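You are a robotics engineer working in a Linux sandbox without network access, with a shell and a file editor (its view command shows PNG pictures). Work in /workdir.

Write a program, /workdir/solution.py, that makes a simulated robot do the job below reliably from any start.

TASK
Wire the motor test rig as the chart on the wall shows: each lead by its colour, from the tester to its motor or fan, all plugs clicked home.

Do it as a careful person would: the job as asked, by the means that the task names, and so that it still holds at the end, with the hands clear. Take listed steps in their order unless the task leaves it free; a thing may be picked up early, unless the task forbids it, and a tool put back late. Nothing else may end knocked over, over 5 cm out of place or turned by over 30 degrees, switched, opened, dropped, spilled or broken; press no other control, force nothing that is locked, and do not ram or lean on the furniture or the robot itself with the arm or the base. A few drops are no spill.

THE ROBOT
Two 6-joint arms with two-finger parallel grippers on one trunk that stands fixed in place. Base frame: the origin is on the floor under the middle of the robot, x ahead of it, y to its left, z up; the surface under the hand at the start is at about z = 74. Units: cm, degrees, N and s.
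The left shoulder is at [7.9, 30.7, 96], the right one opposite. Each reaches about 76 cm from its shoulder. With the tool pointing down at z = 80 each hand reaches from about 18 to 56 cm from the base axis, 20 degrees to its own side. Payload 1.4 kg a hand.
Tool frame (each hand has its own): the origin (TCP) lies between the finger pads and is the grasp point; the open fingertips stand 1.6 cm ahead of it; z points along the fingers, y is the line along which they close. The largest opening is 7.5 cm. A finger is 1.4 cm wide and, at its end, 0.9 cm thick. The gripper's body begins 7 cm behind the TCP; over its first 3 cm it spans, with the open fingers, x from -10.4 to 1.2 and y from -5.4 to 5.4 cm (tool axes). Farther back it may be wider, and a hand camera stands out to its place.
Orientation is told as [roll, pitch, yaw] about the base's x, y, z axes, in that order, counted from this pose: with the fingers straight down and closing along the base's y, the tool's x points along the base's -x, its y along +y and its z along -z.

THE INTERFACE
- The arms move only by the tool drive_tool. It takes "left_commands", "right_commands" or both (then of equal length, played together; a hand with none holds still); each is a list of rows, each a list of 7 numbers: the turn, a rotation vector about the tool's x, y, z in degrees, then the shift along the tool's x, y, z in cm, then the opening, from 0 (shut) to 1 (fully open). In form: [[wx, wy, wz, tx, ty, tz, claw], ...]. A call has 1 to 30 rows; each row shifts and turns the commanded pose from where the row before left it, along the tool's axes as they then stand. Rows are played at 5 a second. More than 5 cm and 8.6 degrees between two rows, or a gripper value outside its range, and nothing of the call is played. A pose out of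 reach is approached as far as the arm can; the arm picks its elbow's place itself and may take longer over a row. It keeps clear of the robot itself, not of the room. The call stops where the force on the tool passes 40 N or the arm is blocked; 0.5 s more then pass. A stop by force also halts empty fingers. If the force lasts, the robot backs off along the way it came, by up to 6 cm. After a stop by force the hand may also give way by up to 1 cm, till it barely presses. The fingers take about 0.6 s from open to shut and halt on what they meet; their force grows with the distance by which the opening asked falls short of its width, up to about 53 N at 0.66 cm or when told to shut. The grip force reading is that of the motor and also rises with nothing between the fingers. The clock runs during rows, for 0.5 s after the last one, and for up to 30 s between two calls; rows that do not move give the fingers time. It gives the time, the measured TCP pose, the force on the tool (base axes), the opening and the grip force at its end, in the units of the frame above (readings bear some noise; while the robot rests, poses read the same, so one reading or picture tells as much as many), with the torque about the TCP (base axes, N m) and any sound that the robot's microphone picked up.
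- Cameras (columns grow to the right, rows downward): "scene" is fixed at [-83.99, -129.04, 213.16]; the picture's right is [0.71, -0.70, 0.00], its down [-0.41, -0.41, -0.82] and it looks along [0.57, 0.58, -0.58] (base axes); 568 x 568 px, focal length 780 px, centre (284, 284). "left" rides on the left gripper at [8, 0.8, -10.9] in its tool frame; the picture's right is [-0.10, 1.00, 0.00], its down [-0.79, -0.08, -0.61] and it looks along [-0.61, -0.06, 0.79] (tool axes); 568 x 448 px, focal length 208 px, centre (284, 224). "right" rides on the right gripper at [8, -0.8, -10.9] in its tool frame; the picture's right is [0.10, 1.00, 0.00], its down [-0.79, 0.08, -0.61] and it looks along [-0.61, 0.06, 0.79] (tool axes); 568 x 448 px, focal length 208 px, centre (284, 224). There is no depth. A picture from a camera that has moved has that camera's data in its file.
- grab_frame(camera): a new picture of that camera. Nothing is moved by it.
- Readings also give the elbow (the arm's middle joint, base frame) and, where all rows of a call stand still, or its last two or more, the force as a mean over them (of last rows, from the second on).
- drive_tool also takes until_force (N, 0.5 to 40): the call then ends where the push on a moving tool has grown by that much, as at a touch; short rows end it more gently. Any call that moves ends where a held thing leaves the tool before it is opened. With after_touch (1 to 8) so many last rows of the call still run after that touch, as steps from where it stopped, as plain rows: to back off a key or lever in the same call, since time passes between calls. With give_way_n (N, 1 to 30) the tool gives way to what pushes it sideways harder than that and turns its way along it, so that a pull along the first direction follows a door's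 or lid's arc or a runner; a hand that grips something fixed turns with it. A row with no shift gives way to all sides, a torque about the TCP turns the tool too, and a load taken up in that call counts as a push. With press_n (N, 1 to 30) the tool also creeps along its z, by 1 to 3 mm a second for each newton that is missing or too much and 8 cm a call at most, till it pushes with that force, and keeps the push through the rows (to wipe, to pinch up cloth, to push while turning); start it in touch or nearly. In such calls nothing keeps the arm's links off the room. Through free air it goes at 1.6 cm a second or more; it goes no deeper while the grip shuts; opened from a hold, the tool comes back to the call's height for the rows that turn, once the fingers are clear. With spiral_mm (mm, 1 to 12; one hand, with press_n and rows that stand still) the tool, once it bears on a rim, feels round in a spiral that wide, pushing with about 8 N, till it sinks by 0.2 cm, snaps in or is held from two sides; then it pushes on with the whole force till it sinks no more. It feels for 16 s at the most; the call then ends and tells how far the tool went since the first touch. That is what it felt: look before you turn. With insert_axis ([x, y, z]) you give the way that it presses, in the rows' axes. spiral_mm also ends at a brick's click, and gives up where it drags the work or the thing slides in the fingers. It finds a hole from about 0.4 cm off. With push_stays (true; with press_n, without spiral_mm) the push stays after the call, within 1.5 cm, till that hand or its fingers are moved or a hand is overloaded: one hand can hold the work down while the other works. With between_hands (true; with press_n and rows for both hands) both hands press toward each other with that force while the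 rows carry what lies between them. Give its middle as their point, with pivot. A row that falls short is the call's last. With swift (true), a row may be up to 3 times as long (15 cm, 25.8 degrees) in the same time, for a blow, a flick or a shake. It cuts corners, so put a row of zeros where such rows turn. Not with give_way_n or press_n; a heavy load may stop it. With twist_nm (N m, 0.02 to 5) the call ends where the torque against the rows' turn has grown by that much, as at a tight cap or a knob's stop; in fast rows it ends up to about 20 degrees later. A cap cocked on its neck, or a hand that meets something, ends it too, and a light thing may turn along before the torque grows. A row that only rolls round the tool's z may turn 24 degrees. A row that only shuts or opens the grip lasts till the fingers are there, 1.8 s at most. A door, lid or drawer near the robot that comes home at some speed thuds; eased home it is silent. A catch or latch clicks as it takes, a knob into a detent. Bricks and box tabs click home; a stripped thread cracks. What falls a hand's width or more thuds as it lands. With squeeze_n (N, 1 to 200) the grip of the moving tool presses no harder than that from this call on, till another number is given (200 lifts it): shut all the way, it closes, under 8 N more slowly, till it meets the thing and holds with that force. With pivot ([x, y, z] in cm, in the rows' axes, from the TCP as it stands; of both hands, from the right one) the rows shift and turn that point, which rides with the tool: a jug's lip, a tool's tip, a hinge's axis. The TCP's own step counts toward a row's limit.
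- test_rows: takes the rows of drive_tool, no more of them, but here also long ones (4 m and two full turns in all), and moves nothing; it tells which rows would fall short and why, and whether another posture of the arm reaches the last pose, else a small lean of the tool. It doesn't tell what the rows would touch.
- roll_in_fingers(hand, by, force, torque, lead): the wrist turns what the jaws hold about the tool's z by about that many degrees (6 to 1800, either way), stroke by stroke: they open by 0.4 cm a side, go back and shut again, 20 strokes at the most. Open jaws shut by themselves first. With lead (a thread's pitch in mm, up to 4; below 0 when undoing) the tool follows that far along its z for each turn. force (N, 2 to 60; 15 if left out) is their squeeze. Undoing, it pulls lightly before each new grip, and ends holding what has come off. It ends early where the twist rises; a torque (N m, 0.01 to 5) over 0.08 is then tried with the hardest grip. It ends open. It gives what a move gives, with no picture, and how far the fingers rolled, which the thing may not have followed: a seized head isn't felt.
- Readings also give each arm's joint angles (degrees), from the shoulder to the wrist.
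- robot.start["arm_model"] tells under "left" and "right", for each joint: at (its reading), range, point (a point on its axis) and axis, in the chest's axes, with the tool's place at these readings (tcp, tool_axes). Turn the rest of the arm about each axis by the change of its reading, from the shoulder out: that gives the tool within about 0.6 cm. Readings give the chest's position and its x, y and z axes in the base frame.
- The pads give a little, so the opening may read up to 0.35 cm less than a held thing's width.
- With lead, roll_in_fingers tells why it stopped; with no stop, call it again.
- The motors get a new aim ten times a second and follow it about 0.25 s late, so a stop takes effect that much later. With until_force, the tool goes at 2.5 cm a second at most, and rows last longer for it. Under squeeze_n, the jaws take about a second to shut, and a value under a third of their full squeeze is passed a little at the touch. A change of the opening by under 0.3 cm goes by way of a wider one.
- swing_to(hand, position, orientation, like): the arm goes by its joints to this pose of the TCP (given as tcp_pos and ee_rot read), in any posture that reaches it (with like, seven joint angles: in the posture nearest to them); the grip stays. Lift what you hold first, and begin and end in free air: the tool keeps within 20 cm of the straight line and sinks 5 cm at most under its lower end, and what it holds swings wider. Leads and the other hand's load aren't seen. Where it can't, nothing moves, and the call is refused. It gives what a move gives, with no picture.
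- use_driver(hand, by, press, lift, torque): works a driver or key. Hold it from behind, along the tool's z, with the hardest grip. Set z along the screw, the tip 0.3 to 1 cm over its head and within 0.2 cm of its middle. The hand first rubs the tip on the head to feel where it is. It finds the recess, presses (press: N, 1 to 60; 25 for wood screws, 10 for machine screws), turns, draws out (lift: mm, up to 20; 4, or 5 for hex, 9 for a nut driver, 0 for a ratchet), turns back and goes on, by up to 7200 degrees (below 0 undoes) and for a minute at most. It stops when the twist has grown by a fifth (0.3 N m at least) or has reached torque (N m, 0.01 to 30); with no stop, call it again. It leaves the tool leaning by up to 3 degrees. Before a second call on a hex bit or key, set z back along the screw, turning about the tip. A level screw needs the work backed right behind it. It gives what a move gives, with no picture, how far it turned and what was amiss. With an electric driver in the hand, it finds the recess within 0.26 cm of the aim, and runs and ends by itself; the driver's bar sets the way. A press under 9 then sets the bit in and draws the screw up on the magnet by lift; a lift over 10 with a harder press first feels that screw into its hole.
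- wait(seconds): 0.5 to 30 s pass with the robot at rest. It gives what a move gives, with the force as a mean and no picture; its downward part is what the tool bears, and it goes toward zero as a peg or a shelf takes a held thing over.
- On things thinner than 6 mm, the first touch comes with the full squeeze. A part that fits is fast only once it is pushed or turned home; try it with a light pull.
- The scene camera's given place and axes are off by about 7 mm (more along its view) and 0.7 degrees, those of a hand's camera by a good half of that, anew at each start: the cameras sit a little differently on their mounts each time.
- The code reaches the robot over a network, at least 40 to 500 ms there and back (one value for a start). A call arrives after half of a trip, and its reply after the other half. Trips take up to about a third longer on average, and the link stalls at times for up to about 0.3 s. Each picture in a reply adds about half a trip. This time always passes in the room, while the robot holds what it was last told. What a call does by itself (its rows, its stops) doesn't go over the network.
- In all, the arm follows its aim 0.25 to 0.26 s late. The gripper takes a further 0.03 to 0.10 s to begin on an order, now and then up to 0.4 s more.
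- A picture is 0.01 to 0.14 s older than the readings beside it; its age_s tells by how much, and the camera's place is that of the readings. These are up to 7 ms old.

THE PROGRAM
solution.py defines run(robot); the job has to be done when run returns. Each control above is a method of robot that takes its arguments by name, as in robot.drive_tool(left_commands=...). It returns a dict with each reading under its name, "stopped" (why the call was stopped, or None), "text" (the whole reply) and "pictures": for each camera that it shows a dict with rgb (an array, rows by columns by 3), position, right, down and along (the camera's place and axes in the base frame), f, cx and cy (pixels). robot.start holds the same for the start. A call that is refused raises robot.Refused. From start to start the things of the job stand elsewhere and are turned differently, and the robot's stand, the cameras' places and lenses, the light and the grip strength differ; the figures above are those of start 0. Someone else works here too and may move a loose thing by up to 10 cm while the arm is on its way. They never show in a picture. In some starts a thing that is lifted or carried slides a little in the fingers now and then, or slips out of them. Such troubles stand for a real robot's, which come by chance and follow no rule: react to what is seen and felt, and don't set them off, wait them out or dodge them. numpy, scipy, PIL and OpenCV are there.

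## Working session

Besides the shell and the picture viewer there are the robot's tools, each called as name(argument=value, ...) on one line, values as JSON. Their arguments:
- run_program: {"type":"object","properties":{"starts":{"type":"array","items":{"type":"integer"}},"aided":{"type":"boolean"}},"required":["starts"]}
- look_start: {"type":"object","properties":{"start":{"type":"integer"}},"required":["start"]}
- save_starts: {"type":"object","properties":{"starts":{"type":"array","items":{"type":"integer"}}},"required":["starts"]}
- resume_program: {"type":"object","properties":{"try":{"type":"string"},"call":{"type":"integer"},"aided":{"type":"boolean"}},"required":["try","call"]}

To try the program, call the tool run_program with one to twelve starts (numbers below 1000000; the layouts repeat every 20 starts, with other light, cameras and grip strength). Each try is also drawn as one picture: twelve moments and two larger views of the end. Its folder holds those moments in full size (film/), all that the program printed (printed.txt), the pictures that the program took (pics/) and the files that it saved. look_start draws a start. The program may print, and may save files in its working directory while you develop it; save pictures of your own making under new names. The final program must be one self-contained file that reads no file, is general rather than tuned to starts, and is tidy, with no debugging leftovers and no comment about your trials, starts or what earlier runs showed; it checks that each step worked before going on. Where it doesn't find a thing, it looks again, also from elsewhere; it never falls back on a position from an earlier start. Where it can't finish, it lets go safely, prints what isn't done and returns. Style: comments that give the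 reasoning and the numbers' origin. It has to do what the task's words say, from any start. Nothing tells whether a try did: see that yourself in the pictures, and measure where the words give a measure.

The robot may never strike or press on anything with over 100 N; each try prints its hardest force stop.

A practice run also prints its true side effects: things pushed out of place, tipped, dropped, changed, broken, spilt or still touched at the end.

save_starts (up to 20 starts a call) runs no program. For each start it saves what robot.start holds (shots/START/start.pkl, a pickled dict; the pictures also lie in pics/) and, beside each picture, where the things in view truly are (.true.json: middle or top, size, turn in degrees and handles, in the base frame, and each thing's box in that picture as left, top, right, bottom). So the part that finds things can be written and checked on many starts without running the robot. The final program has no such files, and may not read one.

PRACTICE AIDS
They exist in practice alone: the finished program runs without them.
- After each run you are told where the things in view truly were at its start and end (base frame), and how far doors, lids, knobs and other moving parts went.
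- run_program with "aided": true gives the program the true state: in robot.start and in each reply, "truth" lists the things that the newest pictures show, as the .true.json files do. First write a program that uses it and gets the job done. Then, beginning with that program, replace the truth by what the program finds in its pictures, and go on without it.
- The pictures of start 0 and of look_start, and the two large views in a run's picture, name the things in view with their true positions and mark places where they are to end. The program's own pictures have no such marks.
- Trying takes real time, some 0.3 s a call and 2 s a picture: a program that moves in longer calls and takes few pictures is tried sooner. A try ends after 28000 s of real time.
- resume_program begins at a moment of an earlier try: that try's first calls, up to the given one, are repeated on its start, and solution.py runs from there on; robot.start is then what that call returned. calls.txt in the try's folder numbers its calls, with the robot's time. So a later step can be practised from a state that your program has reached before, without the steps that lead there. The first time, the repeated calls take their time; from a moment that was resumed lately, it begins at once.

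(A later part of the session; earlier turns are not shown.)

```bash
cd /workdir && sed -n 1,345p src/c_job.py
```

```text
# --------------------------------------------------------------------------
# How the hand holds a plug
# --------------------------------------------------------------------------

# The corners (tool x, z) with which a finger touches things: its straight back edge, its tip,
# then the steps of its sloping edge. The first step stands 3.3 cm out.
FINGER_CORNERS = np.array([(0.55, 0, -3.0), (0.45, 0, 1.68), (-0.8, 0, 1.55), (-3.3, 0, 0.55), (-5.2, 0, -1.6),
                           (-7.1, 0, -3.7)])
FINGER_EDGE = np.vstack([np.linspace(a, b, 15) for a, b in zip(FINGER_CORNERS, FINGER_CORNERS[1:4])])
# So a plug only gets home if it is held at its rear by fingers that lean toward the socket.
# At 50 degrees that step is 2.55 cm ahead of the TCP and stays 0.35 cm behind the body's
# front; a few degrees more would bring the camera down onto the leads on the mat.
PLUGGING_LEAN, PLUGGING_BACK = 50.0, 1.8
LOW, HIGH = 0.2, 0.5   # fingertips over the mat: on a clear mat, and clearing a cable
READY = 2.7            # opening round a plug; it fits between the tester's plugs, 3.7 cm apart
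CLEAR_DIP = 6.0        # a picture tells a plug's dip to some 3 degrees; twice that is surely there
HOVER = 6.0            # over the grasp: the fingertips clear plugs that are in their sockets


def hold(lean, back, gap):
    """The tool's pose in the frame of a lying plug: leaning toward its nose, the TCP `back`
    behind its middle and the fingers' lowest point `gap` over its underside."""
    T = pose((-back, 0, 0), pitch=-lean) @ DOWN
    return shifted(T, (0, 0, gap - BODY[2] / 2 - apply(T, FINGER_CORNERS)[:, 2].min()))


def hand_points():
    """Points on the outside of the ready hand, with its camera, in the tool frame."""
    fingers = [corner + (0, y, 0) for corner in FINGER_CORNERS for y in np.linspace(-1, 1, 3) * (2.5 - corner[2] / 4)]
    palm = itertools.product(np.linspace(-10.4, 1.2, 4), np.linspace(-5.4, 5.4, 4), (-7, -10))
    camera = itertools.product((6.8, 9.2), (-2, 2), (-9.7, -12.1))
    return np.array([*fingers, *palm, *camera])


HAND_POINTS = hand_points()


def meets_rig(tool, filled):
    """Whether the hand would touch the rig (its board reaches from y = -32.5 to 27, the
    motors' pulleys to z = 6.5, the fan to 8.8) or a plug in its socket; with 4 mm to spare."""
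    x, y, z = apply(tool, HAND_POINTS).T
    top = np.where(abs(y - SOCKETS["load", "FAN"][0]) < 3.5, 8.8, np.where(x > 1, 6.5, RIG_TOP))
    hit = (x > -0.4) & (y > -33) & (y < 27.5) & (z < top + 0.4)
    for socket in filled:
        hit |= (x > -BODY[0] - BOOT - 0.4) & (abs(y - SOCKETS[socket][0]) < 1.2) & (z < 1)
    return hit.any()


def grid(T, xs, ys, zs):
    return apply(T, np.stack(np.meshgrid(*(np.arange(low, high + 0.01, 0.2) for low, high in (xs, ys, zs))),
                             -1).reshape(-1, 3))


def at_socket(socket, gap, height=0.0):
    """A plug's pose with its tip `gap` before a socket."""
    return pose((-TIP - gap, SOCKETS[socket][0], height))


class Grasp(namedtuple("Grasp", "arm plug lean back turn")):
    """A way to take a lying plug; with `turn` = 180 the hand faces its tail."""

    @classmethod
    def for_plugging(cls, arm, plug):
        return cls(arm, plug, PLUGGING_LEAN, PLUGGING_BACK, 0)

    @classmethod
    def from_above(cls, arm, plug, lean, turn=0, ahead=0.0):
        pad = apply(hold(lean, 0, 0), (-0.15, 0, 1.15))[0]  # the middle of the part that grips
        return cls(arm, plug, lean, pad - ahead, turn)

    def tool(self, T, gap=HIGH):
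        """For plugging, the hand follows a plug whose tail is propped up."""
        pitch = dip(T) if self.lean == PLUGGING_LEAN and dip(T) > CLEAR_DIP else 0
        return level(T) @ pose(pitch=pitch, yaw=self.turn) @ hold(self.lean, self.back, gap)

    def footprint(self, height, ys=(-2.2, -1.8, -1.4, -1.1, 1.1, 1.4, 1.8, 2.2)):
        """Where the fingers come within `height` of the mat as they go down and close."""
        points = apply(self.tool(self.plug.T, LOW), np.vstack([FINGER_EDGE + (0, y, 0) for y in ys]))
        return points[points[:, 2] < points[:, 2].min() - LOW + height]

    def cable_beside(self, bench):
        return bench.taken(self.footprint(CABLE + 0.3)) > 0.03

    def hindrance(self, bench, raised):
        """A cost for what lies in the fingers' way: little for a cable on the mat, which they can
        clear; much for a plug, and for a cable that they would trap and carry off. The leads
        of the `raised` colours hang from sockets."""
        others = [colour for colour in COLOURS if colour != self.plug.colour]
        T, low = level(self.plug.T), self.footprint(BODY[2] + 0.1)
        beside = [apply(inv(plug.T), low) for plug in bench.plugs if plug is not self.plug]
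        return (0.3 * self.cable_beside(bench)
                + 4 * any(((abs(p[:, 0] - 0.1) < 1.8) & (abs(p[:, 1]) < 0.85)).any() for p in beside)
                + 4 * ramp(bench.taken(grid(T, (-0.8, 0.8), (-0.4, 0.4), (0, 0)), others), 0.05, 0.2)
                + 3 * ramp(bench.hanging(grid(T, (-1.5, 2.0), (-1.8, 1.8), (0.7, 2.7)), set(raised) & set(others)),
                           0.01, 0.06))


# --------------------------------------------------------------------------
# The order of work
# --------------------------------------------------------------------------

SPAN = 32    # a lead is 38 cm long; with its plugs farther apart than this it is taut
SLACK = 25   # up to here the springy cable doesn't drag the one plug after the other
APART = 5.2  # between the plugs of a lead that is laid aside: room for a finger
NEAR = 2.5   # a plug this close to where it should lie is left there
MAT_Y = (-41, 37)
SHARED_Y = (-15, 12)  # both arms reach this part of the bench

# A lead as the plan sees it: the y range of its loose plugs and of its sockets, whether one end
# is in already, whether it has to be laid better first, and a cost for starting with it now.
Lead = namedtuple("Lead", "lying lane begun awkward delay")


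def gap_between(a, b):
    return max(a[0] - b[1], b[0] - a[1])


def passes(start, end, y):
    return (y - start) * (y - end) < 0


def covered(lying, lane):
    """How surely (0 to 1) the loop of a lead plugged in at `lane` lies on or by these plugs."""
    return min(max((4 - gap_between(lying, lane)) / 2.5, 0), 1)


def first_move(leads, done, stacked):
    """(colour, None) to plug a lead in, or (colour, y) to lay it aside there.

    A plugged lead lies over whatever is loose in front of its sockets, and such a plug can
    hardly be got out without pulling on it. So this searches for the cheapest way in which each
    lead finds its lane clear, counted in plugs moved. `done`: the lanes of finished leads."""
    lanes = [lead.lane for lead in leads.values()] + done
    edges = sorted({round(y) for lane in lanes for y in (lane[1] + 4.5 + APART / 2, lane[0] - 4.5 - APART / 2)})
    slots = [edges[0] - 4, *edges, edges[-1] + 9]
    tick = itertools.count()
    queue, settled = [(0, 0, {colour: lead.lying for colour, lead in leads.items()}, None)], set()
    while True:
        cost, _, lying, first = heapq.heappop(queue)
        if not lying:
            return first
        if tuple(lying.items()) in settled:
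            continue
        settled.add(tuple(lying.items()))
        untouched = {colour for colour in lying if lying[colour] is leads[colour].lying}
        looped = done + [lead.lane for colour, lead in leads.items() if colour not in lying]
        for colour, here in lying.items():
            lead, rest = leads[colour], {other: there for other, there in lying.items() if other != colour}
            lift = (colour in untouched) * sum(1.2 * ((upper, colour) in stacked) for upper in untouched)
            lift += 0 if first else lead.delay

            def carrying(goal, stretch):
                way = (min(here[0], goal[0]), max(here[1], goal[1]))
                return 0.15 * sum(gap_between(way, there) < 0 for there in rest.values()) + 0.3 * max(0, stretch - SLACK)

            # The first plug goes to the nearer socket; the other shouldn't be dragged, least onto a loop.
            stretch, nearer = min((max(abs(y - here[0]), abs(y - here[1])) * (not lead.begun), y) for y in lead.lane)
            dragged = [nearer + SLACK * np.sign(here[0] - nearer)] * 2
            moves = [(None, rest, carrying(lead.lane, stretch) + 2 * (lead.awkward and colour in untouched)
                      + 3 * (stretch > SLACK + 2) * max((covered(dragged, lane) for lane in looped), default=0)
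                      + 7 * sum(covered(there, lead.lane) for there in rest.values()))]
            for y in () if lead.begun else slots:
                slot = (y - APART / 2, y + APART / 2)
                steps = [(old, new) for old, new in zip(here, slot) if abs(new - old) > NEAR]
                stretch = max(slot[1] - here[0], here[1] - slot[0])
                if steps and stretch < SPAN + 4 and all(gap_between(slot, there) > 3.5 for there in rest.values()):
                    moves.append((y, {**lying, colour: slot}, carrying(slot, stretch) + stretch / 60
                                  + sum(1 + 2 * (min(step) < SHARED_Y[0] and max(step) > SHARED_Y[1]) for step in steps)
                                  + 0.15 * max(0, MAT_Y[0] - slot[0], slot[1] - MAT_Y[1])
                                  + 3 * max((covered(slot, lane) for lane in looped), default=0)))
            for y, after, extra in moves:
                heapq.heappush(queue, (cost + lift + extra, next(tick), after, first or (colour, y)))


# --------------------------------------------------------------------------
# The job
# --------------------------------------------------------------------------

# Poses in the base frame for the left arm; the right arm's are their mirror images.
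PARKED = (27, 46, 100, 0)  # x, y, z and lean
FIRST_LOOKS = ((34, 2, 95, 35), (33, 10, 95, 35), (34, -5, 95, 35), (33, 18, 95, 35))
LOOKOUTS = ((32, 16, 91, 5), (35, 1, 90, 10), (32, 31, 91, 0), (40, 22, 90, 0), (40, 6, 90, 0), (28, 12, 94, -12),
            (28, 28, 94, -12))
ROBOT_FRONT = 19.0  # below z = 88 the robot's own frame reaches this far
# How a plug's tip is offered to a socket, try after try: so far aside, sliding down between these
# heights. The mouth leads it in from 2 mm off, and on the flat face it slides down by itself.
OFFERS = ((0, 0.25, 0.1), (0, 0.6, -0.45), (0.25, 0.45, -0.3), (-0.25, 0.45, -0.3))
PATIENCE = 14       # setbacks after which a lead is given up


class Job:
    def __init__(self, robot):
        self.estimate = Estimate()
        self.arms = [Arm(robot, side, self.estimate) for side in ("left", "right")]
        self.active = None
        self.chart = {}                                  # channel: colour
        self.filled = set()                              # sockets with their plug clicked home
        self.loose = {colour: [] for colour in COLOURS}  # plugs as last seen
        self.bench = None
        self.held = None                                 # (colour, pose in the tool frame)
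        self.setbacks = Counter()
        self.tipped = Counter()                          # tries to tip a plug off its side
        self.failed = []                                 # grasps that didn't work

    def sockets(self, colour):
        return [socket for socket in SOCKETS if self.chart[socket[1]] == colour]

    def open_sockets(self, colour):
        return [socket for socket in self.sockets(colour) if socket not in self.filled]

    def other_end(self, plug):
        """Where the other end of this plug's lead is; the plug's own place if that isn't known."""
        ends = ([at_socket(socket, 0)[:3, 3] for socket in self.sockets(plug.colour) if socket in self.filled]
                + [other.place for other in self.loose[plug.colour] if other is not plug])
        return (ends or [plug.place])[0]

    # ---- moving about and looking

    def rise(self, arm):
        """Straight up, till the hand is over the rig and the leads."""
        if arm.tool[2, 3] < RIG_TOP:
            arm.go(shifted(arm.tool, (-0.5, 0, RIG_TOP + 2 - arm.tool[2, 3])))

    def use(self, arm):
        """Makes this the working arm; the other waits at its side."""
        if arm is self.active:
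            return
        other = self.arms[1 - arm.index]
        self.rise(other)
        other.station(PARKED)
        self.active = arm
        for place in ((32, 14, 96, 10), (30, 28, 92, 0), (34, 4, 90, 0)):
            if not arm.calibrated:
                arm.claw = 1.0
                arm.station(place)
                arm.calibrate()

    def begin(self):
        """Finds the rig and reads the chart."""
        guesses = [(dx, 0, 0, yaw) for yaw in (0, -8, 8) for dx in (0, -4, 4)]
        found = False
        for arm, place in itertools.product(self.arms[::-1], FIRST_LOOKS):
            self.use(arm)
            arm.station(place)
            view = arm.look(starts=guesses[:1] if found else guesses)
            found |= view.located
            self.chart = (read_chart(view) if view.located else None) or {}
            if self.chart:
                return
        raise Setback("the chart couldn't be read" if found else "the rig wasn't found")

    def survey(self, colours, most):
        """Looks from up to `most` places, till all loose plugs of these leads are seen from near."""
        expected = {colour: [plug.place for plug in self.loose[colour]] for colour in colours}
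        lookouts, views = list(itertools.product(self.arms, LOOKOUTS)), []
        self.loose.update({colour: [] for colour in colours})

        def wanted(colour):
            good = [plug for plug in self.loose[colour]
                    if plug.score > 0.2 and min(abs(view.eye[1] - plug.place[1]) for view in views) < 17]
            return len(good) < len(self.open_sockets(colour))

        def effort(lookout):
            arm, place = lookout
            y = apply(inv(self.estimate.rig), (place[0], place[1] * arm.outward, 0))[1]
            off = [abs(y - last[1]) for colour in filter(wanted, colours)
                   for last in [plug.place for plug in self.loose[colour]] or expected[colour]]
            again = sum(max(0, 14 - abs(view.eye[1] - y)) for view in views)
            return 2.5 * LOOKOUTS.index(place) + np.mean(off or [0]) + again + 6 * (arm is not self.active)

        while len(views) < most and any(map(wanted, colours)):
            arm, place = min(lookouts, key=effort)
            lookouts.remove((arm, place))
            self.use(arm)
            self.rise(arm)
            arm.claw = 1.0
            arm.station(place)
            views.append(arm.look(self.filled))
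            for colour in filter(wanted, colours):
                plugs = [plug for plug in self.loose[colour] + self.find(views[-1], colour) if plug.score > 0.1]
                self.loose[colour] = distinct(plugs, 2.5)[:len(self.open_sockets(colour))]
        self.bench = Bench(views, sum(self.loose.values(), []), self.bench)

    def find(self, view, colour, near=None):
        """The loose plugs of a lead in a view; one that is in its socket isn't taken for them."""
        seated = [at_socket(socket, -NOSE[0]) for socket in self.filled]
        return [plug for plug in find_plugs(view, colour, len(self.open_sockets(colour)), near)
                if not any(PLUG_ROOM.hides(apply(inv(T), [plug.place]), apply(inv(T), view.eye))[0] for T in seated)]

    # ---- choosing

    def blocked(self, tool):
        """Whether the hand would touch the rig or the robot's own frame."""
        x, _, z = apply(self.estimate.rig @ tool, HAND_POINTS).T
        return meets_rig(tool, self.filled) or ((x < ROBOT_FRONT) & (z < 88)).any()

    def pluggable(self, plug):
        return (abs(plug.T[2, 1]) < 0.4 and -10 < dip(plug.T) < 28 and abs(heading(plug.T)) < 110
                and not self.blocked(Grasp.for_plugging(None, plug).tool(plug.T)))

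    def plan(self):
        """The next lead and where it is to go, or None if there is nothing left to try."""
        leads, done = {}, []
        for colour in COLOURS:
            lane = sorted(SOCKETS[socket][0] for socket in self.sockets(colour))
            if not self.open_sockets(colour) or self.setbacks[colour] >= PATIENCE:
                done.append(lane)
                continue
            ys = ([plug.place[1] for plug in self.loose[colour]]
                  or [T[1, 3] for T in self.bench.cable(colour)] or lane)
            begun = len(self.open_sockets(colour)) == 1
            leads[colour] = Lead((min(ys), max(ys)), lane, begun, not all(map(self.pluggable, self.loose[colour])),
                                 0.6 * max(0, self.setbacks[colour] - 2) - 4 * begun + 4)
        return first_move(leads, done, self.bench.stacked())

    def grasp_cost(self, grasp):
        tool = grasp.tool(grasp.plug.T)
        if self.blocked(tool):
            return np.inf
        tried = sum(0.7 + 0.7 * (abs(old.lean - grasp.lean) < 5)
                    for old in self.failed if np.linalg.norm(old.tool(old.plug.T)[:3, 3] - tool[:3, 3]) < 2)
        return (grasp.arm.strain(tool, shifted(tool, (0, 0, HOVER))) + tried + 0.2 * (grasp.arm is not self.active)
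                + grasp.hindrance(self.bench, {self.chart[socket[1]] for socket in self.filled}))

    def ways_to_plug(self, colour):
        """(cost, grasp, action, goal) for each plug that one arm could take straight to a socket."""
        plugs, sockets = self.loose[colour], self.open_sockets(colour)
        for arm, plug, socket in itertools.product(self.arms, filter(self.pluggable, plugs), sockets):
            grasp, goal = Grasp.for_plugging(arm, plug), at_socket(socket, -NOSE[0] - 1)
            cost = self.grasp_cost(grasp) + arm.strain(grasp.tool(goal))
            if len(plugs) == 2:
                # The other plug lies still unless it is dragged or this one passes over it, which
                # twists the lead. The loop lies flat if the left plug goes to the left socket.
                y, partner = plug.place[1], self.other_end(plug)
                its_goal = sum(SOCKETS[other][0] for other in sockets) - goal[1, 3]
                cost += (0.1 * max(0, np.linalg.norm(partner - goal[:3, 3]) - SLACK)
                         + 1.5 * passes(y, goal[1, 3], partner[1])
                         + 0.4 * ((partner[1] - y) * (its_goal - goal[1, 3]) < 0)
                         + 0.6 * (min(partner[1], its_goal) < SHARED_Y[0] - 3 and max(partner[1], its_goal) > SHARED_Y[1]))
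            yield cost, grasp, self.plug_in, socket

    def ways_to_shift(self, plug, aim=None):
        """The same for laying a plug down at y = `aim` or, with none, where it can be taken better."""
```

```bash
cd /workdir && sed -n 346,700p src/c_job.py; cat src/dev.py
```

```text
        y, partner = plug.place[1], self.other_end(plug)[1]
        if aim is None:
            lane = [SOCKETS[socket][0] for socket in self.open_sockets(plug.colour)]
            aim = y + np.clip(min(lane, key=lambda end: abs(end - y)) - y, -8, 8)
            if len(lane) == 2 and passes(y, aim + APART * np.sign(aim - y), partner):
                aim = y
        for arm, turn, lean, ahead in itertools.product(self.arms, (0, 180), (40, 20, 0, -18), (0, 0.6, -0.6)):
            grasp = Grasp.from_above(arm, plug, lean, turn, ahead)
            cost = self.grasp_cost(grasp)
            if cost < np.inf:
                there = grasp._replace(turn=0).tool(pose((-10, aim, LYING_Z)))
                yield (2.5 + cost + min(arm.strain(there), 2.5) + 0.3 * abs(ahead) + abs(lean - 25) / 100 + turn / 180
                       + abs(wrap(heading(plug.T) + turn)) / 300 - 0.4 * (not self.pluggable(plug)),
                       grasp, self.shift, aim)

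    def ways_to_tug(self, colour, plugs):
        """The same for drawing a plug out by its cable, best from 6 cm behind it."""
        others = [other for other in COLOURS if other != colour]
        anchors = [at_socket(socket, 0)[:3, 3] for socket in self.filled]
        for T in self.bench.cable(colour):
            place = T[:3, 3]
            # Within 7 cm of a socket a cable is in the air.
            if any(np.linalg.norm(place - anchor) < 7 for anchor in anchors):
                continue
            plug = min(plugs, key=lambda plug: np.linalg.norm(plug.place - place), default=None)
            away = T[:3, 0] * np.sign(T[:3, 0] @ (place - plug.place) if plug else -14 - place[0])
            cost = 5.5 + (abs(np.linalg.norm(plug.place - place) - 6) / 5 if plug else 1)
            cost += 15 * self.bench.taken(grid(T, (-1, 2), (-1.6, 1.6), (0, 0)), others)
            for arm, lean in itertools.product(self.arms, (30, 10, -10)):
                grasp = Grasp.from_above(arm, Plug(colour, shifted(T, (0, 0, LYING_Z - place[2])), 0), lean)
                pull = next((pull * away for pull in (7, 5, 3)
                             if not self.blocked(shifted(grasp.tool(grasp.plug.T), pull * away))), None)
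                if pull is not None:
                    yield cost + self.grasp_cost(grasp) + (7 - np.linalg.norm(pull)) / 5, grasp, self.tug, pull

    def landing(self, arm, aim, anchor):
        """Poses for the held plug over a clear spot near y = `aim`, the best first: facing the
        rig, where it can be taken for plugging."""
        colour, held = self.held
        here = arm.tool @ held
        others = [other for other in COLOURS if other != colour]
        plugs = [plug.place for plug in self.bench.plugs if plug in self.loose[plug.colour]]
        spots = []
        for x, y in itertools.product(np.arange(-4, -21, -1.6), np.arange(MAT_Y[0] - 2, MAT_Y[1] + 7, 1.3)):
            room = grid(pose((x, y, LYING_Z)), (-3, 1.6), (-2.4, 2.4), (0, 0))
            cost = (abs(y - aim) / 4 + abs(x + 8) / 8 + 10 * self.bench.taken(room, others)
                    + 1.5 * (not self.bench.seen[self.bench.cells(room)].all())
                    + sum(4 * ramp(np.hypot((x - px) / 1.5, y - py), 4.5, 2.5) for px, py, _ in plugs)
                    + max(0, np.hypot(x - anchor[0], y - anchor[1]) - SPAN + 3) + 1.5 * passes(aim, y, anchor[1])
                    + sum(x > -11 and abs(y - SOCKETS[socket][0]) < 4 for socket in self.filled))
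            spots += [(cost + abs(yaw) / 60, pose((x, y, LYING_Z), yaw=yaw))
                      for yaw in (0, 30, -30, 60, -60, 100, -100, 140, -140) if cost < 12]
        spots = sorted(spots, key=lambda spot: spot[0])[:400]
        spots.sort(key=lambda spot: spot[0] + 2 * (not self.pluggable(Plug(colour, spot[1], 0))))
        # A plug on its side tips over beyond 37 degrees. It is tried to both sides in turn, as the
        # cable's twist may work against one; it fits its socket either way up.
        on_side = Plug(colour, here, 0).on_side
        self.tipped[colour] += on_side
        roll = 60 * (-1) ** self.tipped[colour] * on_side
        for _, T in spots:
            T = T @ pose(roll=roll) @ inv(level(here)) @ here
            tool = T @ inv(held)
            lowest = min(apply(tool, HAND_POINTS)[:, 2].min(), apply(T, PLUG_CORNERS)[:, 2].min())
            if not self.blocked(tool) and arm.strain(tool) < 1:
                yield shifted(T, (0, 0, MAT_Z + 0.25 - lowest))

    # ---- handling

    def pick(self, grasp):
        """Takes the plug, steering by the hand's camera, and lifts it clear."""
        arm, plug = grasp.arm, grasp.plug
        gap = HIGH if grasp.cable_beside(self.bench) or grasp.lean != PLUGGING_LEAN else LOW
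        arm.claw = (READY + 0.6) / OPENING
        above = shifted(grasp.tool(plug.T), (0, 0, HOVER))
        self.failed.append(grasp)
        if not arm.go(shifted(above, (0, 0, 3)), above):
            raise Setback("the hand didn't get over the plug")
        view = arm.look(self.filled)
        there = self.find(view, plug.colour, plug.place)
        seen = min(there, key=lambda other: np.linalg.norm(other.place - plug.place), default=None)
        guesses = [other for other in [seen, plug] if other and abs(wrap(heading(other.T) - heading(plug.T))) < 25]
        seen = max(filter(None, (follow_plug(view, guess, [0.4, 0.4, 0.4, 6, 6, 6]) for guess in guesses)),
                   key=score, default=None)
        if not seen or seen.score < 0.42 or (seen.on_side and grasp.lean == PLUGGING_LEAN):
            raise Setback("the plug isn't as it was")
        for height in (1.6, 0, 0, 0):
            arm.claw = READY / OPENING
            if not arm.nudge(shifted(grasp.tool(seen.T, gap), (0, 0, height))):
                raise Setback("the hand didn't get down to the plug")
            # Down at the mat, a cable may hide the plug from the camera; the last sight then holds.
            again = follow_plug(arm.look(self.filled), seen, [0.2, 0.2, 0.2, 2, 1, 3])
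            seen = again or seen
            off = (arm.tool - grasp.tool(seen.T, gap))[:3, 3] @ level(seen.T)[:3, :3]
            if (abs(off) < (0.17, 0.35, 0.17)).all():
                break
        if off[2] > 0.4:
            raise Setback("the fingers rest on something")
        # The pads put the plug in their middle and square to them; it keeps its height and its dip,
        # which counts only beyond the few degrees that a picture can tell.
        held = inv(arm.tool) @ level(seen.T) @ pose(pitch=dip(seen.T) * (abs(dip(seen.T)) > CLEAR_DIP))
        held[1, 3] = 0
        square = inv(hold(grasp.lean, 0, 0)) @ pose(yaw=grasp.turn)
        held[:3, :3] = (square @ pose(pitch=dip(square.T @ held)) @ pose(roll=90 * seen.on_side))[:3, :3]
        arm.grip(0)
        # The pads give, so the opening reads 0.1 to 0.2 cm less than the body's width.
        if not -0.33 < arm.width - BODY[2 if seen.on_side else 1] < 0.05:
            raise Setback("the fingers didn't close on the plug alone")
        self.held = plug.colour, held
        self.loose[plug.colour].remove(plug)
        self.carry(arm, [shifted(arm.tool @ held, (-0.5, 0, HOVER))])

    def carry(self, arm, way, step=2.5):
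        """Moves the held plug through these poses."""
        width = arm.width
        through = arm.go(*(T @ inv(self.held[1]) for T in way), step=step)
        if arm.width < width - 0.3:
            self.held = None
            raise Setback("the plug slipped out")
        if not through:
            raise Setback("the hand was stopped on its way")

    def arc(self, arm, anchor, *ending):
        """A way for the held plug to the poses `ending`, or None. It goes in a high arc over the
        lead's other end, which keeps the cable in the air: else it would plough through the
        other leads. It stays in front of the rig, where a plug that slips out can be got back."""
        start, end = arm.tool @ self.held[1], shifted(ending[0], (0, 0, max(0, 2.5 - ending[0][2, 3])))
        turn, travel = to_step(inv(start) @ end)[3:], np.linalg.norm(end[:3, 3] - start[:3, 3])
        for radius in (SPAN - 5, SPAN - 14, 0):
            way = []
            for t in np.linspace(0, 1, 5):
                T = start @ from_step(np.r_[0, 0, 0, turn * t])
                x, y, z = start[:3, 3] * (1 - t) + end[:3, 3] * t
                x = np.clip(x, -12, -8) if radius else x
                height = np.sqrt(max(0, radius ** 2 - (x - anchor[0]) ** 2 - (y - anchor[1]) ** 2))
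                T[:3, 3] = x, y, max(z, anchor[2] + min(height, HOVER + travel))
                way.append(T)
            way += [shifted(end, (way[-1][0, 3] - end[0, 3], 0, 2)), end, *ending]
            if arm.can_go(*(T @ inv(self.held[1]) for T in way)):
                return way
        return None

    def lay_down(self, arm, aim, anchor):
        """Lays the held plug on the mat near y = `aim`. Tells whether there was a way."""
        colour = self.held[0]
        for T in itertools.islice(self.landing(arm, aim, anchor), 0, 40, 2):
            way = self.arc(arm, anchor, T)
            if way:
                self.carry(arm, way[:-1] + [shifted(T, (0, 0, 1.5))])
                arm.look(self.filled, self.held[1])
                arm.nudge(T @ inv(self.held[1]))
                self.loose[colour].append(Plug(colour, T, 0))
                self.release(arm)
                return True
        return False

    def release(self, arm):
        self.held = None
        if arm.claw < READY / OPENING - 0.1:
            arm.grip(READY - 0.3)
        self.rise(arm)

    def let_go(self, arm):
        """Frees the hand after a setback: a plug is laid on a clear spot, or else set down here."""
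        try:
            if self.held and self.lay_down(arm, arm.tool[1, 3], arm.tool[:3, 3]):
                return
        except Setback:
            pass
        if self.held:
            tool = shifted(arm.tool, (min(0, -7 - arm.tool[0, 3]), 0, 0))
            arm.go(tool, shifted(tool, (0, 0, MAT_Z + 1.2 - apply(tool, HAND_POINTS)[:, 2].min())), until_force=15)
        self.release(arm)

    def shift(self, grasp, aim):
        anchor = self.other_end(grasp.plug)
        self.pick(grasp)
        if not self.lay_down(grasp.arm, aim, anchor):
            raise Setback("there is no better place for the plug")

    def tug(self, grasp, pull):
        """Pinches the cable on the mat and draws it along itself; its plug follows."""
        arm, (colour, T) = grasp.arm, (grasp.plug.colour, grasp.plug.T)
        self.failed.append(grasp)
        arm.claw = 2.2 / OPENING
        arm.go(shifted(grasp.tool(T), (0, 0, HOVER + 3)), shifted(grasp.tool(T), (0, 0, 3)))
        near = [shifted(other, (0, 0, T[2, 3] - other[2, 3]))
                for other in Bench([arm.look(self.filled)], self.bench.plugs).cable(colour)]
        closest = min(near, key=lambda other: np.linalg.norm((other - T)[:3, 3]), default=None)
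        if closest is None or np.linalg.norm((closest - T)[:3, 3]) > 2:
            raise Setback("the cable isn't where it was")
        tool = grasp.tool(shifted(T, (0, 1, 0) * ((closest - T)[:3, 3] @ T[:3, :3]) @ T[:3, :3].T), 0)
        arm.nudge(shifted(tool, (0, 0, 1)))
        arm.nudge(shifted(tool, (0, 0, -0.25)))  # just onto the mat
        arm.grip(0)
        if not 0.08 < arm.width < CABLE + 0.1:
            raise Setback("the fingers didn't close on the cable alone")
        arm.go(shifted(tool, (0, 0, 1)), shifted(tool, pull + (0, 0, 1)), step=1.5)
        self.release(arm)

    def check_hold(self, arm, taken):
        """Looks at the rig and at the plug in the hand, which may have slid since it was taken."""
        view = arm.look(self.filled, taken)
        tool = view.cam @ inv(arm.mount)
        fits = [(*fit_plug(view, tool @ taken, [0.06, 0.1, 0.2 + abs(z), 1, 0.5, 1], (0, 0, z, 0, 0, 0)), z)
                for z in (0, -0.3, -0.6, 0.3)]
        T, _, _ = max(fits, key=lambda fit: fit[1] - 0.15 * abs(fit[2]))
        self.held = self.held[0], inv(tool) @ T

    def plug_in(self, grasp, socket):
        arm, anchor = grasp.arm, self.other_end(grasp.plug)
        self.pick(grasp)
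        taken = self.held[1]
        # The plug comes down close to the rig, where no neighbour's cable can cross before it.
        way = self.arc(arm, anchor, at_socket(socket, 2.2, 2.0))
        if not way:
            raise Setback("the arm can't get to the socket")
        self.carry(arm, way)
        for aside, top, bottom in OFFERS:
            def tool(gap, height):
                return shifted(at_socket(socket, gap, height), (0, aside, 0)) @ inv(self.held[1])

            for gap in (1.2, 0.7, 0.4):
                self.check_hold(arm, taken)
                arm.nudge(tool(gap, top))
            if arm.press([tool(-0.5, top), tool(-0.6, bottom)], tool(-NOSE[0], 0), at_socket(socket, -TIP)[:3, 3]):
                self.filled.add(socket)
                return self.release(arm)
            self.carry(arm, [at_socket(socket, 1.8, 0.3)], step=0.6)
        raise Setback("the plug didn't click home")

    def do_best(self, colour, *kinds):
        """Goes the cheapest way that the arm can. `kinds`: the ways of each kind, with what
        those of the next kind cost at least, which are only worked out if need be."""
        ways = []
        for kind, limit in kinds:
            ways = sorted(ways + list(kind), key=lambda way: way[0])
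            for cost, grasp, action, goal in [way for way in ways if way[0] < limit][:30]:
                self.use(grasp.arm)
                # Tried 6 mm nearer to the robot, as the closer look may move the goal.
                tool = shifted(grasp.tool(grasp.plug.T), (-0.6, 0, 0))
                way = [shifted(tool, (0, 0, HOVER + 3)), tool, shifted(tool, (-0.5, 0, HOVER))]
                if action == self.plug_in:
                    way += [grasp.tool(at_socket(goal, 3.5, 2.5)), grasp.tool(at_socket(goal, -NOSE[0]))]
                if grasp.arm.can_go(*way):
                    action(grasp, goal)
                    if action != self.tug:
                        self.failed.pop()
                    self.setbacks[colour] += 0.4 * (action != self.plug_in)
                    return action
            ways = [way for way in ways if way[0] >= limit]
        raise Setback("no plug is within reach" if self.loose[colour] else "no loose plug is to be seen")

    def lay_aside(self, colour, slot):
        """Moves a lead's plugs to both sides of y = `slot`: the leading one first, so that neither
        passes over the other."""
        plugs = self.loose[colour]
        ahead = 1 if plugs and slot > np.mean([plug.place[1] for plug in plugs]) else -1
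        self.setbacks[colour] += 0.2
        for side in (ahead, -ahead):
            plugs = sorted(self.loose[colour], key=lambda plug: side * plug.place[1])[-1:]
            aim = slot + side * APART / 2
            if not plugs or abs(plugs[0].place[1] - aim) > NEAR:
                action = self.do_best(colour, (self.ways_to_shift(plugs[0], aim) if plugs else (), 5.5),
                                      (self.ways_to_tug(colour, plugs), 20))
                if action == self.tug or side != ahead:
                    return
                self.survey([colour], 6)

    def wire(self, colour):
        """Plugs a lead in, after laying its plugs better where they can't be taken so."""
        while True:
            plugs = self.loose[colour]
            self.do_best(colour, (self.ways_to_plug(colour), 2.1),
                         ((way for plug in plugs for way in self.ways_to_shift(plug)), 5.5),
                         (self.ways_to_tug(colour, plugs), 20))
            if not self.open_sockets(colour) or self.setbacks[colour] >= PATIENCE or self.popped():
                return
            self.survey([colour], 6)

    # ---- checking

    def popped(self):
        return any(arm.heard["pop"] for arm in self.arms)

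    def inspect(self):
        """Looks at all plugged sockets from above and notes those whose plug is out."""
        for arm in self.arms:
            arm.heard["pop"] = 0
        for y, arm in ((17, self.arms[0]), (0, None), (-20, self.arms[1])):
            sockets = [socket for socket in self.filled if abs(SOCKETS[socket][0] - y) < 8.5]
            if sockets:
                arm = arm or self.active
                self.use(arm)
                arm.claw = 1.0
                arm.go(pose((-3, y, 9), pitch=-20) @ DOWN)
                view = arm.look(self.filled)
                for socket in sockets:
                    if not self.seated(view, socket):
                        self.filled.remove(socket)

    def seated(self, view, socket):
        colour, home = self.chart[socket[1]], at_socket(socket, -NOSE[0])
        T, fit = max((fit_plug(view, home, [0.6, 0.1, 0.05, 1, 1, 2], (x, 0, 0, 0, 0, 0)) for x in (0, -0.5)),
                     key=lambda result: result[1])
        # A plug that only rests in the mouth stands out by the length of its nose.
        return colour_share(view, colour, T) > 0.3 and T[0, 3] - home[0, 3] > -0.7 * NOSE[0]

    def run(self):
        self.begin()
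        while True:
            self.survey(COLOURS, 5)
            move = self.plan()
            if move is None:
                before = len(self.filled)
                self.inspect()
                if len(self.filled) == before:
                    return
                continue
            colour, slot = move
            try:
                if not self.loose[colour]:
                    self.survey([colour], 10)
                if slot is None:
                    self.wire(colour)
                else:
                    self.lay_aside(colour, slot)
            except Setback as setback:
                print(f"{colour} lead: {setback}")
                self.setbacks[colour] += 1
                self.let_go(self.active)
            if self.popped():
                self.inspect()

    def finish(self):
        for arm in sorted(self.arms, key=lambda arm: arm is not self.active):
            self.let_go(arm)
            arm.station(PARKED)


def run(robot):
    job = Job(robot)
    try:
        job.run()
    except (Setback, robot.Refused) as reason:
        print(f"Stopped: {reason}")
    job.finish()
    left = [f"{end} {channel}" for end, channel in SOCKETS if (end, channel) not in job.filled]
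    print("Not plugged in: " + ", ".join(left) if left else "All ten plugs are clicked home.")


# ---- development only ----
import pickle, time, traceback
np.set_printoptions(suppress=True, linewidth=200, precision=2, legacy='1.25')
LOG = []
class Spy:
    def __init__(s, robot): s.r = robot; s.start = robot.start; s.Refused = robot.Refused; s.n = 0; s.truth = robot.start.get('truth'); s.t=0
    def __getattr__(s, name):
        f = getattr(s.r, name)
        def call(**kw):
            s.n += 1
            r = f(**kw)
            if r.get('truth') and name == 'grab_frame': s.truth = r['truth']
            s.t = r.get('t', s.t)
            extra = [l for l in r['text'].split('\n') if not l.startswith(('left_', 'right_', 'chest', 't:', 'taken', 'left joints allow', 'right joints allow', 'every row', ' stops so', 'stops so', 'force stops')) and 'stops so far' not in l[:30]]
            if extra: print('   #%d' % s.n, 'TEST' * (name == 'test_rows'), ' | '.join(extra)[:110 if name == 'test_rows' else 330])
            LOG.append(dict(n=s.n, name=name, kw=kw, r={k: v for k, v in r.items() if k != 'pictures'}))
            return r
        return call
def show(T): return '%s %s' % (T[:3, 3].round(2), Rotation.from_matrix(T[:3, :3]).as_euler('xyz', degrees=True).round(1))
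JOB = [None]
def tp(colour, near):
    job = JOB[0]; robot = job.arms[0].robot
    c = [(np.linalg.norm(apply(inv(job.estimate.rig), t['centre']) - near), t) for t in robot.truth or [] if t['name'] == colour + ' plug']
    if not c: return ''
    t = min(c, key=lambda a: a[0])[1]
    return 'TRUE %s yaw %.0f tilt %s' % (t['centre'], t['yaw'] + 90 - job.estimate.x[3], t.get('tilt'))
def fmt(a):
    if isinstance(a, Grasp): return '<%s %s lean %s back %.1f turn %s>' % (a.arm.side, fmt(a.plug), a.lean, a.back, a.turn)
    if isinstance(a, Plug): return '%s %s s%.2f' % (a.colour, show(a.T), a.score)
    if isinstance(a, Arm): return a.side
    if isinstance(a, View): return ''
    if isinstance(a, np.ndarray) and a.shape == (4, 4): return show(a)
    if isinstance(a, list): return '[%d]' % len(a) if a and isinstance(a[0], View) else '[' + ', '.join(map(fmt, a)) + ']'
    return str(a)
def trace(cls, name, before=False, after=None):
    f = getattr(cls, name)
    def g(self, *a, **k):
        robot = JOB[0].arms[0].robot
        if before: print('#%d t%.0f %s' % (robot.n, robot.t, name), *map(fmt, a))
        r = f(self, *a, **k)
        if after: print('  #%d %s ->' % (robot.n, name), after(self, r, *a))
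        return r
    setattr(cls, name, g)
_look = Arm.look
def look(self, *a, **k):
    before = self.tool
    v = _look(self, *a, **k)
    LOG[-1].update(side=self.side, cam=v.cam, tool=self.tool, mount=self.mount, width=self.width, x=self.estimate.x.copy(), located=v.located, filled=set(a[0]) if a else set(), held=a[1] if len(a) > 1 else None)
    d = to_step(inv(before) @ self.tool); R = before[:3, :3]
    if not v.located or np.abs(d[:3]).max() > .35: print('   #%d look %s %s tool' % (self.robot.n, self.side[0], 'ok' if v.located else 'NOT LOCATED'), show(self.tool @ DOWN), 'corr', R @ d[:3], (R @ d[3:]).round(1))
    return v
Arm.look = look
_follow = follow_plug
def follow_plug(view, plug, spread):
    r = _follow(view, plug, spread); a = JOB[0].active
    LOG[-1].update(prior=plug.T, colour=plug.colour, found=r and r.T)
    print('   #%d follow' % a.robot.n, fmt(r), r and 'share %.2f rel %s' % (colour_share(view, r.colour, r.T), apply(inv(level(r.T)), a.tool[:3, 3])), tp(plug.colour, plug.place))
    return r
GR = hold(PLUGGING_LEAN, PLUGGING_BACK, LOW)
trace(Job, 'begin', after=lambda s, r: (s.chart, s.estimate.x[:4]))
def short(p): return '%s(%.0f,%.0f,%.0f%s s%.1f)' % (p.colour[0], *p.place[:2], heading(p.T), ' SIDE' * bool(p.on_side), p.score)
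def surveyed(s, r, cs, most):
    b = s.bench; n = s.arms[0].robot.n
    if b.views:
        im = np.zeros(b.PLACES.shape[:2] + (3,), np.uint8); im[b.seen] = 50
        for c, col in zip(COLOURS, [(0, 0, 255), (0, 200, 0), (255, 60, 60), (0, 255, 255), (255, 255, 255)]):
            im[b.masks[c] > 0] = col
            for p in s.loose[c]: cv2.polylines(im, [np.array(b.cells(apply(p.T, [(-1.1, -.8, 0), (1.1, -.8, 0), (1.9, 0, 0), (1.1, .8, 0), (-1.1, .8, 0)]))[::-1], np.int32).T.copy()], True, col, 2)
        cv2.imwrite('map_%03d.png' % n, im[::-1, ::-1])
    return '%d views ' % len(b.views) + ' '.join(short(p) for c in cs for p in s.loose[c])
trace(Job, 'survey', after=surveyed)
trace(Job, 'plan', after=lambda s, r: (r, s.bench.stacked()))
trace(Job, 'plug_in', True); trace(Job, 'shift', True); trace(Job, 'tug', True, lambda s, r, g, p: g.arm.width); trace(Job, 'inspect', True)
trace(Job, 'pick', after=lambda s, r, g: 'held %s width %s' % (show(hold(g.lean, g.back, LOW) @ s.held[1]), g.arm.width))
trace(Job, 'arc', after=lambda s, r, *a: r and 'top %.0f end %s' % (max(T[2, 3] for T in r), show(r[-1])))
trace(Job, 'check_hold', after=lambda s, r, a, h: 'held %s plug %s %s' % (show(GR @ s.held[1]), show(a.tool @ s.held[1]), tp(s.held[0], (a.tool @ s.held[1])[:3, 3])))
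trace(Arm, 'press', after=lambda a, r, *_: '%s tip %s' % (r, JOB[0].held and apply(a.tool @ JOB[0].held[1], (TIP, 0, 0))))
def seat_info(s, r, view, socket):
    colour, home = s.chart[socket[1]], at_socket(socket, -NOSE[0])
    return socket, r, view.located, [(round(T[0, 3] - home[0, 3], 2), round(f, 2), round(float(colour_share(view, colour, T)), 2)) for T, f in (fit_plug(view, home, [0.6, 0.1, 0.05, 1, 1, 2], (x, 0, 0, 0, 0, 0)) for x in (0, -0.5))]
trace(Job, 'seated', after=seat_info)
trace(Arm, 'calibrate', after=lambda s, r: (s.calibrated, to_step(inv(s.given_mount) @ s.mount)))
_init = Job.__init__
def init(self, robot): JOB[0] = self; _init(self, robot)
Job.__init__ = init
_run = run
def run(robot):
    t = time.time()
    try: _run(Spy(robot))
    finally:
        pickle.dump(LOG, open('log.pkl', 'wb')); print('rig', JOB[0].estimate.x[:4], 'real %.0f cpu %.0f' % (time.time() - t, time.process_time()))
```

```bash
cd /workdir && cat > lf.sh <<'EOF'
#!/bin/bash
grep -E "^#|lead:|plan|press ->|heard: (pop|thud)|survey ->|blocked|force" runs/$1/printed.txt | sed -E 's/, \{.*//; s/ +/ /g; s/\[ /[/g; s/ lean/ l/; s/ back [-0-9.]+//; s/ turn 0//; s/\.[0-9]+//g; s/survey -> //' | cut -c1-${2:-150}
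EOF
chmod +x lf.sh; ./lf.sh 015_start13 | head -120
```

```text
 #17 3 views r(-6,-13,20 s0) r(-8,-8,20 s0) g(-13,21,-19 s0) g(-11,26,-18 s0) b(-18,-25,-33 s0) b(-15,-20,-33 s0) y(-4,16,4 s0) y(-5,21,5 s0) w(-5,1,1
 #17 plan -> (('blue', -35)
blue lead: no plug is within reach
 #27 4 views r(-6,-13,20 s0) r(-8,-8,20 s0) g(-13,20,-20 s0) g(-11,25,-20 s0) b(-15,-20,-34 s0) b(-18,-25,-33 s0) y(-4,16,4 s0) y(-5,21,4 s0) w(-5,1,1
 #27 plan -> (('blue', -35)
blue lead: no plug is within reach
 #37 4 views r(-6,-13,20 s0) r(-8,-8,20 s0) g(-13,20,-20 s0) g(-11,25,-19 s0) b(-15,-20,-34 s0) b(-18,-25,-33 s0) y(-4,16,4 s0) y(-5,21,5 s0) w(-5,1,1
 #37 plan -> (('green', 29)
#39 t72 shift <left green [-11 25 -3] [3 2 -19] s0 l 0> 31
 #54 heard: thud
 #55 1 views g(-13,20,-51 s0) g(-4,31,-18 s0)
#56 t98 shift <left green [-12 20 -3] [-1 -2 -50] s0 l 0> 26
 #82 5 views r(-8,-8,20 s0) r(-6,-13,20 s0) g(-9,25,59 s0) b(-15,-20,-33 s0) b(-18,-25,-31 s0) y(-4,15,5 s0) y(-5,21,7 s0) w(-5,1,12 s0) w(-6,7,11 s0)
 #82 plan -> (('green', 29)
#83 t145 shift <left green [-8 25 -2] [-5 11 59. ] s0 l 20> 31
 #109 6 views g(-4,31,33 s0)
#110 t188 shift <left green [-4. 31 -2] [-3 -2. 32] s0 l 20> 26
 #136 5 views r(-8,-8,20 s0) r(-6,-13,20 s0) g(-9,25,58 s0) b(-18,-25,-33 s0) b(-15,-20,-33 s0) y(-4,15,5 s0) y(-5,21,7 s0) w(-5,1,12 s0) w(-6,7,11 s0
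 #136 plan -> (('green', 29)
#137 t234 shift <left green [-8 25 -3] [-2 -0 57] s0 l 20> 31
 #163 6 views g(-4,32,30 s0)
#164 t277 shift <left green [-3 32 -2] [-15 -0. 29] s0 l 20> 26
 #192 5 views r(-8,-8,20 s0) r(-6,-13,20 s0) g(-9,26,65 s0) b(-15,-20,-33 s0) b(-18,-25,-33 s0) y(-4,16,5 s0) y(-5,21,6 s0) w(-5,1,12 s0) w(-6,7,11 s0
 #192 plan -> (('blue', -35)
#194 t334 shift <right blue [-17 -24 -3] [-3 -2 -32] s0 l -18> -37
 #211 1 views b(-4,-22,33 s0) b(-3,-39,-14 s0)
#212 t357 shift <right blue [-3 -22 -3] [-1 -2 32] s0 l 40> -32
 #237 5 views r(-6,-13,20 s0) r(-8,-8,20 s0) g(-9,26,65 s0) b(-5,-39,-6 s0) b(-4,-33,-3 s0) y(-4,16,4 s0) y(-5,21,5 s0) w(-5,1,12 s0) w(-6,7,10 s0)
 #237 plan -> (('white', -22)
#239 t403 shift <right white [-4 1 -3] [4 -2 12. ] s0 l 20> -24
 #255 1 views w(-8,-5,34 s0) w(-7,-21,7 s0)
#256 t430 shift <right white [-8 -5 -2] [-1 -0 34] s0 l 20> -19
white lead: the fingers rest on something
 #278 5 views r(-6,-13,20 s0) r(-8,-8,20 s0) g(-8,25,61 s0) b(-5,-39,-6 s0) b(-4,-33,-3 s0) y(-4,16,5 s0) y(-5,21,5 s0) w(-8,-5,34 s0) w(-7,-21,7 s0)
 #278 plan -> (('red', 3)
#280 t467 shift <right red [-8 -8. -3] [-1 -0 20. ] s0 l 20> 5
 #289 stopped in row 1 (right hand): the force on the tool passed its limit at 55 N (the readings are from after the stop); the commanded pose is now 
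red lead: the hand didn't get down to the plug
 #302 5 views r(-6,-13,20 s0) r(-8,-8,20 s0) g(-9,26,64 s0) b(-5,-39,-6 s0) b(-4,-33,-1 s0) y(-4,16,5 s0) y(-5,21,5 s0) w(-8,-5,33 s0) w(-7,-21,7 s0)
 #302 plan -> (('red', 3)
#304 t503 shift <right red [-8 -7 -3] [-1 -0 20] s0 l 20> 5
 #313 stopped in row 1 (right hand): the force on the tool passed its limit at 57 N (the readings are from after the stop); the commanded pose is now 
red lead: the hand didn't get down to the plug
 #326 5 views r(-6,-13,20 s0) r(-8,-8,20 s0) g(-9,26,65 s0) b(-4,-33,-2 s0) b(-5,-39,-6 s0) y(-5,21,5 s0) y(-4,16,4 s0) w(-8,-5,34 s0) w(-7,-21,7 s0)
 #326 plan -> (('red', 3)
#328 t540 shift <right red [-7 -8. -3] [-0 -0 20] s0 l 20> 5
 #337 stopped in row 1 (right hand): the force on the tool passed its limit at 55 N (the readings are from after the stop); the commanded pose is now 
red lead: the hand didn't get down to the plug
 #350 5 views r(-6,-13,20 s0) r(-8,-8,20 s0) g(-9,26,65 s0) b(-5,-39,-6 s0) b(-4,-33,-2 s0) y(-4,16,4 s0) y(-5,21,6 s0) w(-8,-5,34 s0) w(-7,-21,7 s0)
 #350 plan -> (('white', -22)
white lead: no plug is within reach
 #362 5 views r(-6,-13,20 s0) r(-8,-8,20 s0) g(-9,26,64 s0) b(-5,-39,-5 s0) b(-4,-33,-1 s0) y(-4,16,3 s0) y(-5,21,5 s0) w(-8,-5,34 s0) w(-7,-21,7 s0)
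 #362 plan -> (('green', 29)
#363 t596 shift <left green [-8 25 -2] [-5 -3 64] s0 l 20> 31
 #379 1 views g(-4,28,-12 s0) g(-4,31,28 s0)
 #389 4 views r(-6,-13,20 s0) r(-8,-8,20 s0) g(-4,28,-12 s0) g(-4,32,26 s0) b(-4,-33,-2 s0) b(-5,-39,-8 s0) y(-4,16,5 s0) y(-5,21,7 s0) w(-8,-5,33 s0)
 #389 plan -> (('white', -22), set())
white lead: no plug is within reach
 #399 4 views r(-6,-13,19 s0) r(-8,-8,20 s0) g(-4,28,-12 s0) g(-4,32,26 s0) b(-5,-39,-6 s0) b(-4,-33,-2 s0) y(-4,16,5 s0) y(-5,21,6 s0) w(-8,-5,33 s0)
 #399 plan -> (('red', 3), set())
#401 t669 shift <right red [-7 -8 -3] [-1 -0 19] s0 l 20> 5
 #410 stopped in row 1 (right hand): the force on the tool passed its limit at 50 N (the readings are from after the stop); the commanded pose is now 
red lead: the hand didn't get down to the plug
 #421 4 views r(-6,-13,20 s0) r(-8,-8,20 s0) g(-4,28,-11 s0) g(-4,31,27 s0) b(-5,-39,-5 s0) b(-4,-33,-3 s0) y(-4,16,3 s0) y(-5,21,5 s0) w(-8,-5,34 s0)
 #421 plan -> (('yellow', 22), set())
#422 t697 shift <left yellow [-4 20 -3] [2 -2 5] s0 l 40> 24
 #438 1 views y(-4,15,4 s0) y(-8,25,33 s0)
#439 t725 shift <left yellow [-4 15 -3] [-2. -1 4] s0 l 40> 19
 #463 4 views r(-6,-13,19 s0) r(-8,-8,20 s0) g(-4,28,-12 s0) g(-4,32,26 s0) b(-5,-39,-6 s0) b(-4,-33,-3 s0) y(-4,20,32 s0) y(-8,25,35 s0) w(-8,-5,33 s
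 #463 plan -> (('white', -22), set())
white lead: no plug is within reach
 #473 4 views r(-6,-13,19 s0) r(-8,-8,20 s0) g(-4,28,-12 s0) g(-4,32,26 s0) b(-5,-39,-7 s0) b(-4,-33,-2 s0) y(-4,20,32 s0) y(-8,25,35 s0) w(-8,-5,33 s
 #473 plan -> (('yellow', 7), set())
#474 t786 shift <left yellow [-3 19 -3] [2 -0 31] s0 l 40> 4
 #492 2 views y(-4,4,23 s0) y(-11,16,45 s0)
#493 t815 shift <left yellow [-11 15 -3] [-1 1 45] s0 l 0> 9
 #517 4 views r(-6,-13,20 s0) r(-8,-8,20 s0) g(-4,28,-12 s0) g(-4,31,28 s0) b(-5,-39,-5 s0) b(-4,-33,-4 s0) y(-8,7,-30 SIDE s0) y(-8,10,-53 s0) w(-8,-
 #517 plan -> (('yellow', 22), set())
#518 t858 shift <left yellow [-8 10 -3 ] [3 3 -52] s0 l 20> 24
 #537 2 views y(-8,25,62 s0) y(-10,5,-58 s0)
#538 t893 shift <left yellow [-10 5 -3] [-3 -2 -58] s0 l 20> 19
 #563 4 views r(-6,-13,19 s0) r(-8,-8,19 s0) g(-4,28,-12 s0) g(-4,32,26 s0) b(-5,-39,-6 s0) b(-4,-33,-3 s0) y(-8,20,59 s0) y(-11,22,79 s0) w(-8,-5,33 
 #563 plan -> (('blue', -39), set())
#565 t946 shift <right blue [-5 -38 -3] [-1 -2 -5] s0 l 20> -41
 #591 6 views b(-4,-33,9 s0) b(-4,-42,2 s0)
#592 t980 shift <right blue [-4 -32 -3] [-2 -1 8] s0 l 40> -36
 #618 5 views r(-6,-13,20 s0) r(-8,-8,20 s0) g(-4,28,-12 s0) g(-4,31,28 s0) b(-4,-36,0 s0) b(-4,-42,-1 s0) y(-8,20,63 s0) y(-11,22,81 s0) w(-8,-5,33 s
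 #618 plan -> (('red', 3), set())
#619 t1024 shift <right red [-8 -7 -3] [-0 -0 20] s0 l 20> 5
 #628 stopped in row 1 (right hand): the force on the tool passed its limit at 55 N (the readings are from after the stop); the commanded pose is now 
red lead: the hand didn't get down to the plug
 #642 5 views r(-6,-13,20 s0) r(-8,-8,20 s0) g(-4,28,-12 s0) g(-4,31,28 s0) b(-4,-36,0 s0) b(-4,-42,0 s0) y(-8,20,62 s0) y(-11,22,78 s0) w(-8,-5,34 s0
 #642 plan -> (('green', 38), set())
#644 t1068 shift <left green [-3 31 -3 ] [-0 1. 28] s0 l 20> 40
 #660 1 views g(-5,29,-44 s0) g(-4,40,32 s0)
#661 t1091 shift <left green [-4 29 -3] [1 -0 -43] s0 l 20> 35
 #688 5 views r(-6,-13,19 s0) r(-8,-8,20 s0) g(-4,36,27 s0) g(-8,40,60 s0) b(-4,-36,0 s0) b(-4,-42,-1 s0) y(-8,20,59 s0) y(-11,22,79 s0) w(-8,-5,33 s0
 #688 plan -> (('white', -22), set())
white lead: no plug is within reach
 #700 5 views r(-6,-13,20 s0) r(-8,-8,20 s0) g(-8,39,61 s0) g(-4,35,30 s0) b(-4,-36,0 s0) b(-4,-42,-1 s0) y(-9,20,59 s0) y(-11,22,79 s0) w(-8,-5,34 s0
 #700 plan -> (('red', 3), set())
#701 t1163 shift <right red [-8 -8. -3] [-2 -0 20] s0 l 20> 5
 #710 stopped in row 1 (right hand): the force on the tool passed its limit at 46 N (the readings are from after the stop); the commanded pose is now 
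red lead: the hand didn't get down to the plug
 #724 5 views r(-6,-13,20 s0) r(-8,-8,20 s0) g(-4,35,30 s0) g(-8,39,61 s0) b(-4,-36,-0 s0) b(-4,-42,-0 s0) y(-11,22,80 s0) y(-9,20,61 s0) w(-8,-5,34 s
 #724 plan -> (('blue', -35), set())
#725 t1198 shift <right blue [-4 -36 -3] [-1 -2 -0] s0 l 40> -32
 #751 6 views b(-4,-33,3 s0) b(-4,-42,-8 s0)
#752 t1236 shift <right blue [-4 -41 -3 ] [-1 -1 -7] s0 l 20> -37
 #775 4 views r(-6,-13,20 s0) r(-8,-8,20 s0) g(-8,39,61 s0) g(-4,35,28 s0) b(-4,-33,3 s0) b(-4,-38,5 s0) y(-11,22,80 s0) y(-8,20,63 s0) w(-8,-5,33 s0)
 #775 plan -> (('white', -22), set())
white lead: no plug is within reach
 #785 4 views r(-6,-13,20 s0) r(-8,-8,19 s0) g(-8,40,60 s0) g(-4,36,26 s0) b(-4,-33,5 s0) b(-4,-38,5 s0) y(-8,20,59 s0) y(-11,23,79 s0) w(-8,-5,32 s0)
 #785 plan -> (('blue', -39), set())
#787 t1301 shift <right blue [-3 -37 -3] [-1 -2 4] s0 l 20> -41
 #813 6 views b(-4,-33,10 s0) b(-4,-42,1 s0)
#814 t1335 shift <right blue [-4 -32 -3] [-2 -1 10] s0 l 40> -36
 #840 5 views r(-6,-13,20 s0) r(-8,-8,21 s0) g(-4,35,30 s0) g(-8,39,60 s0) b(-4,-36,-0 s0) b(-4,-42,-1 s0) y(-9,20,64 s0) y(-11,22,80 s0) w(-8,-5,34 s
 #840 plan -> (('red', 3), set())
#841 t1379 shift <right red [-8 -7 -3] [-2 -0 20] s0 l 20> 5
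```

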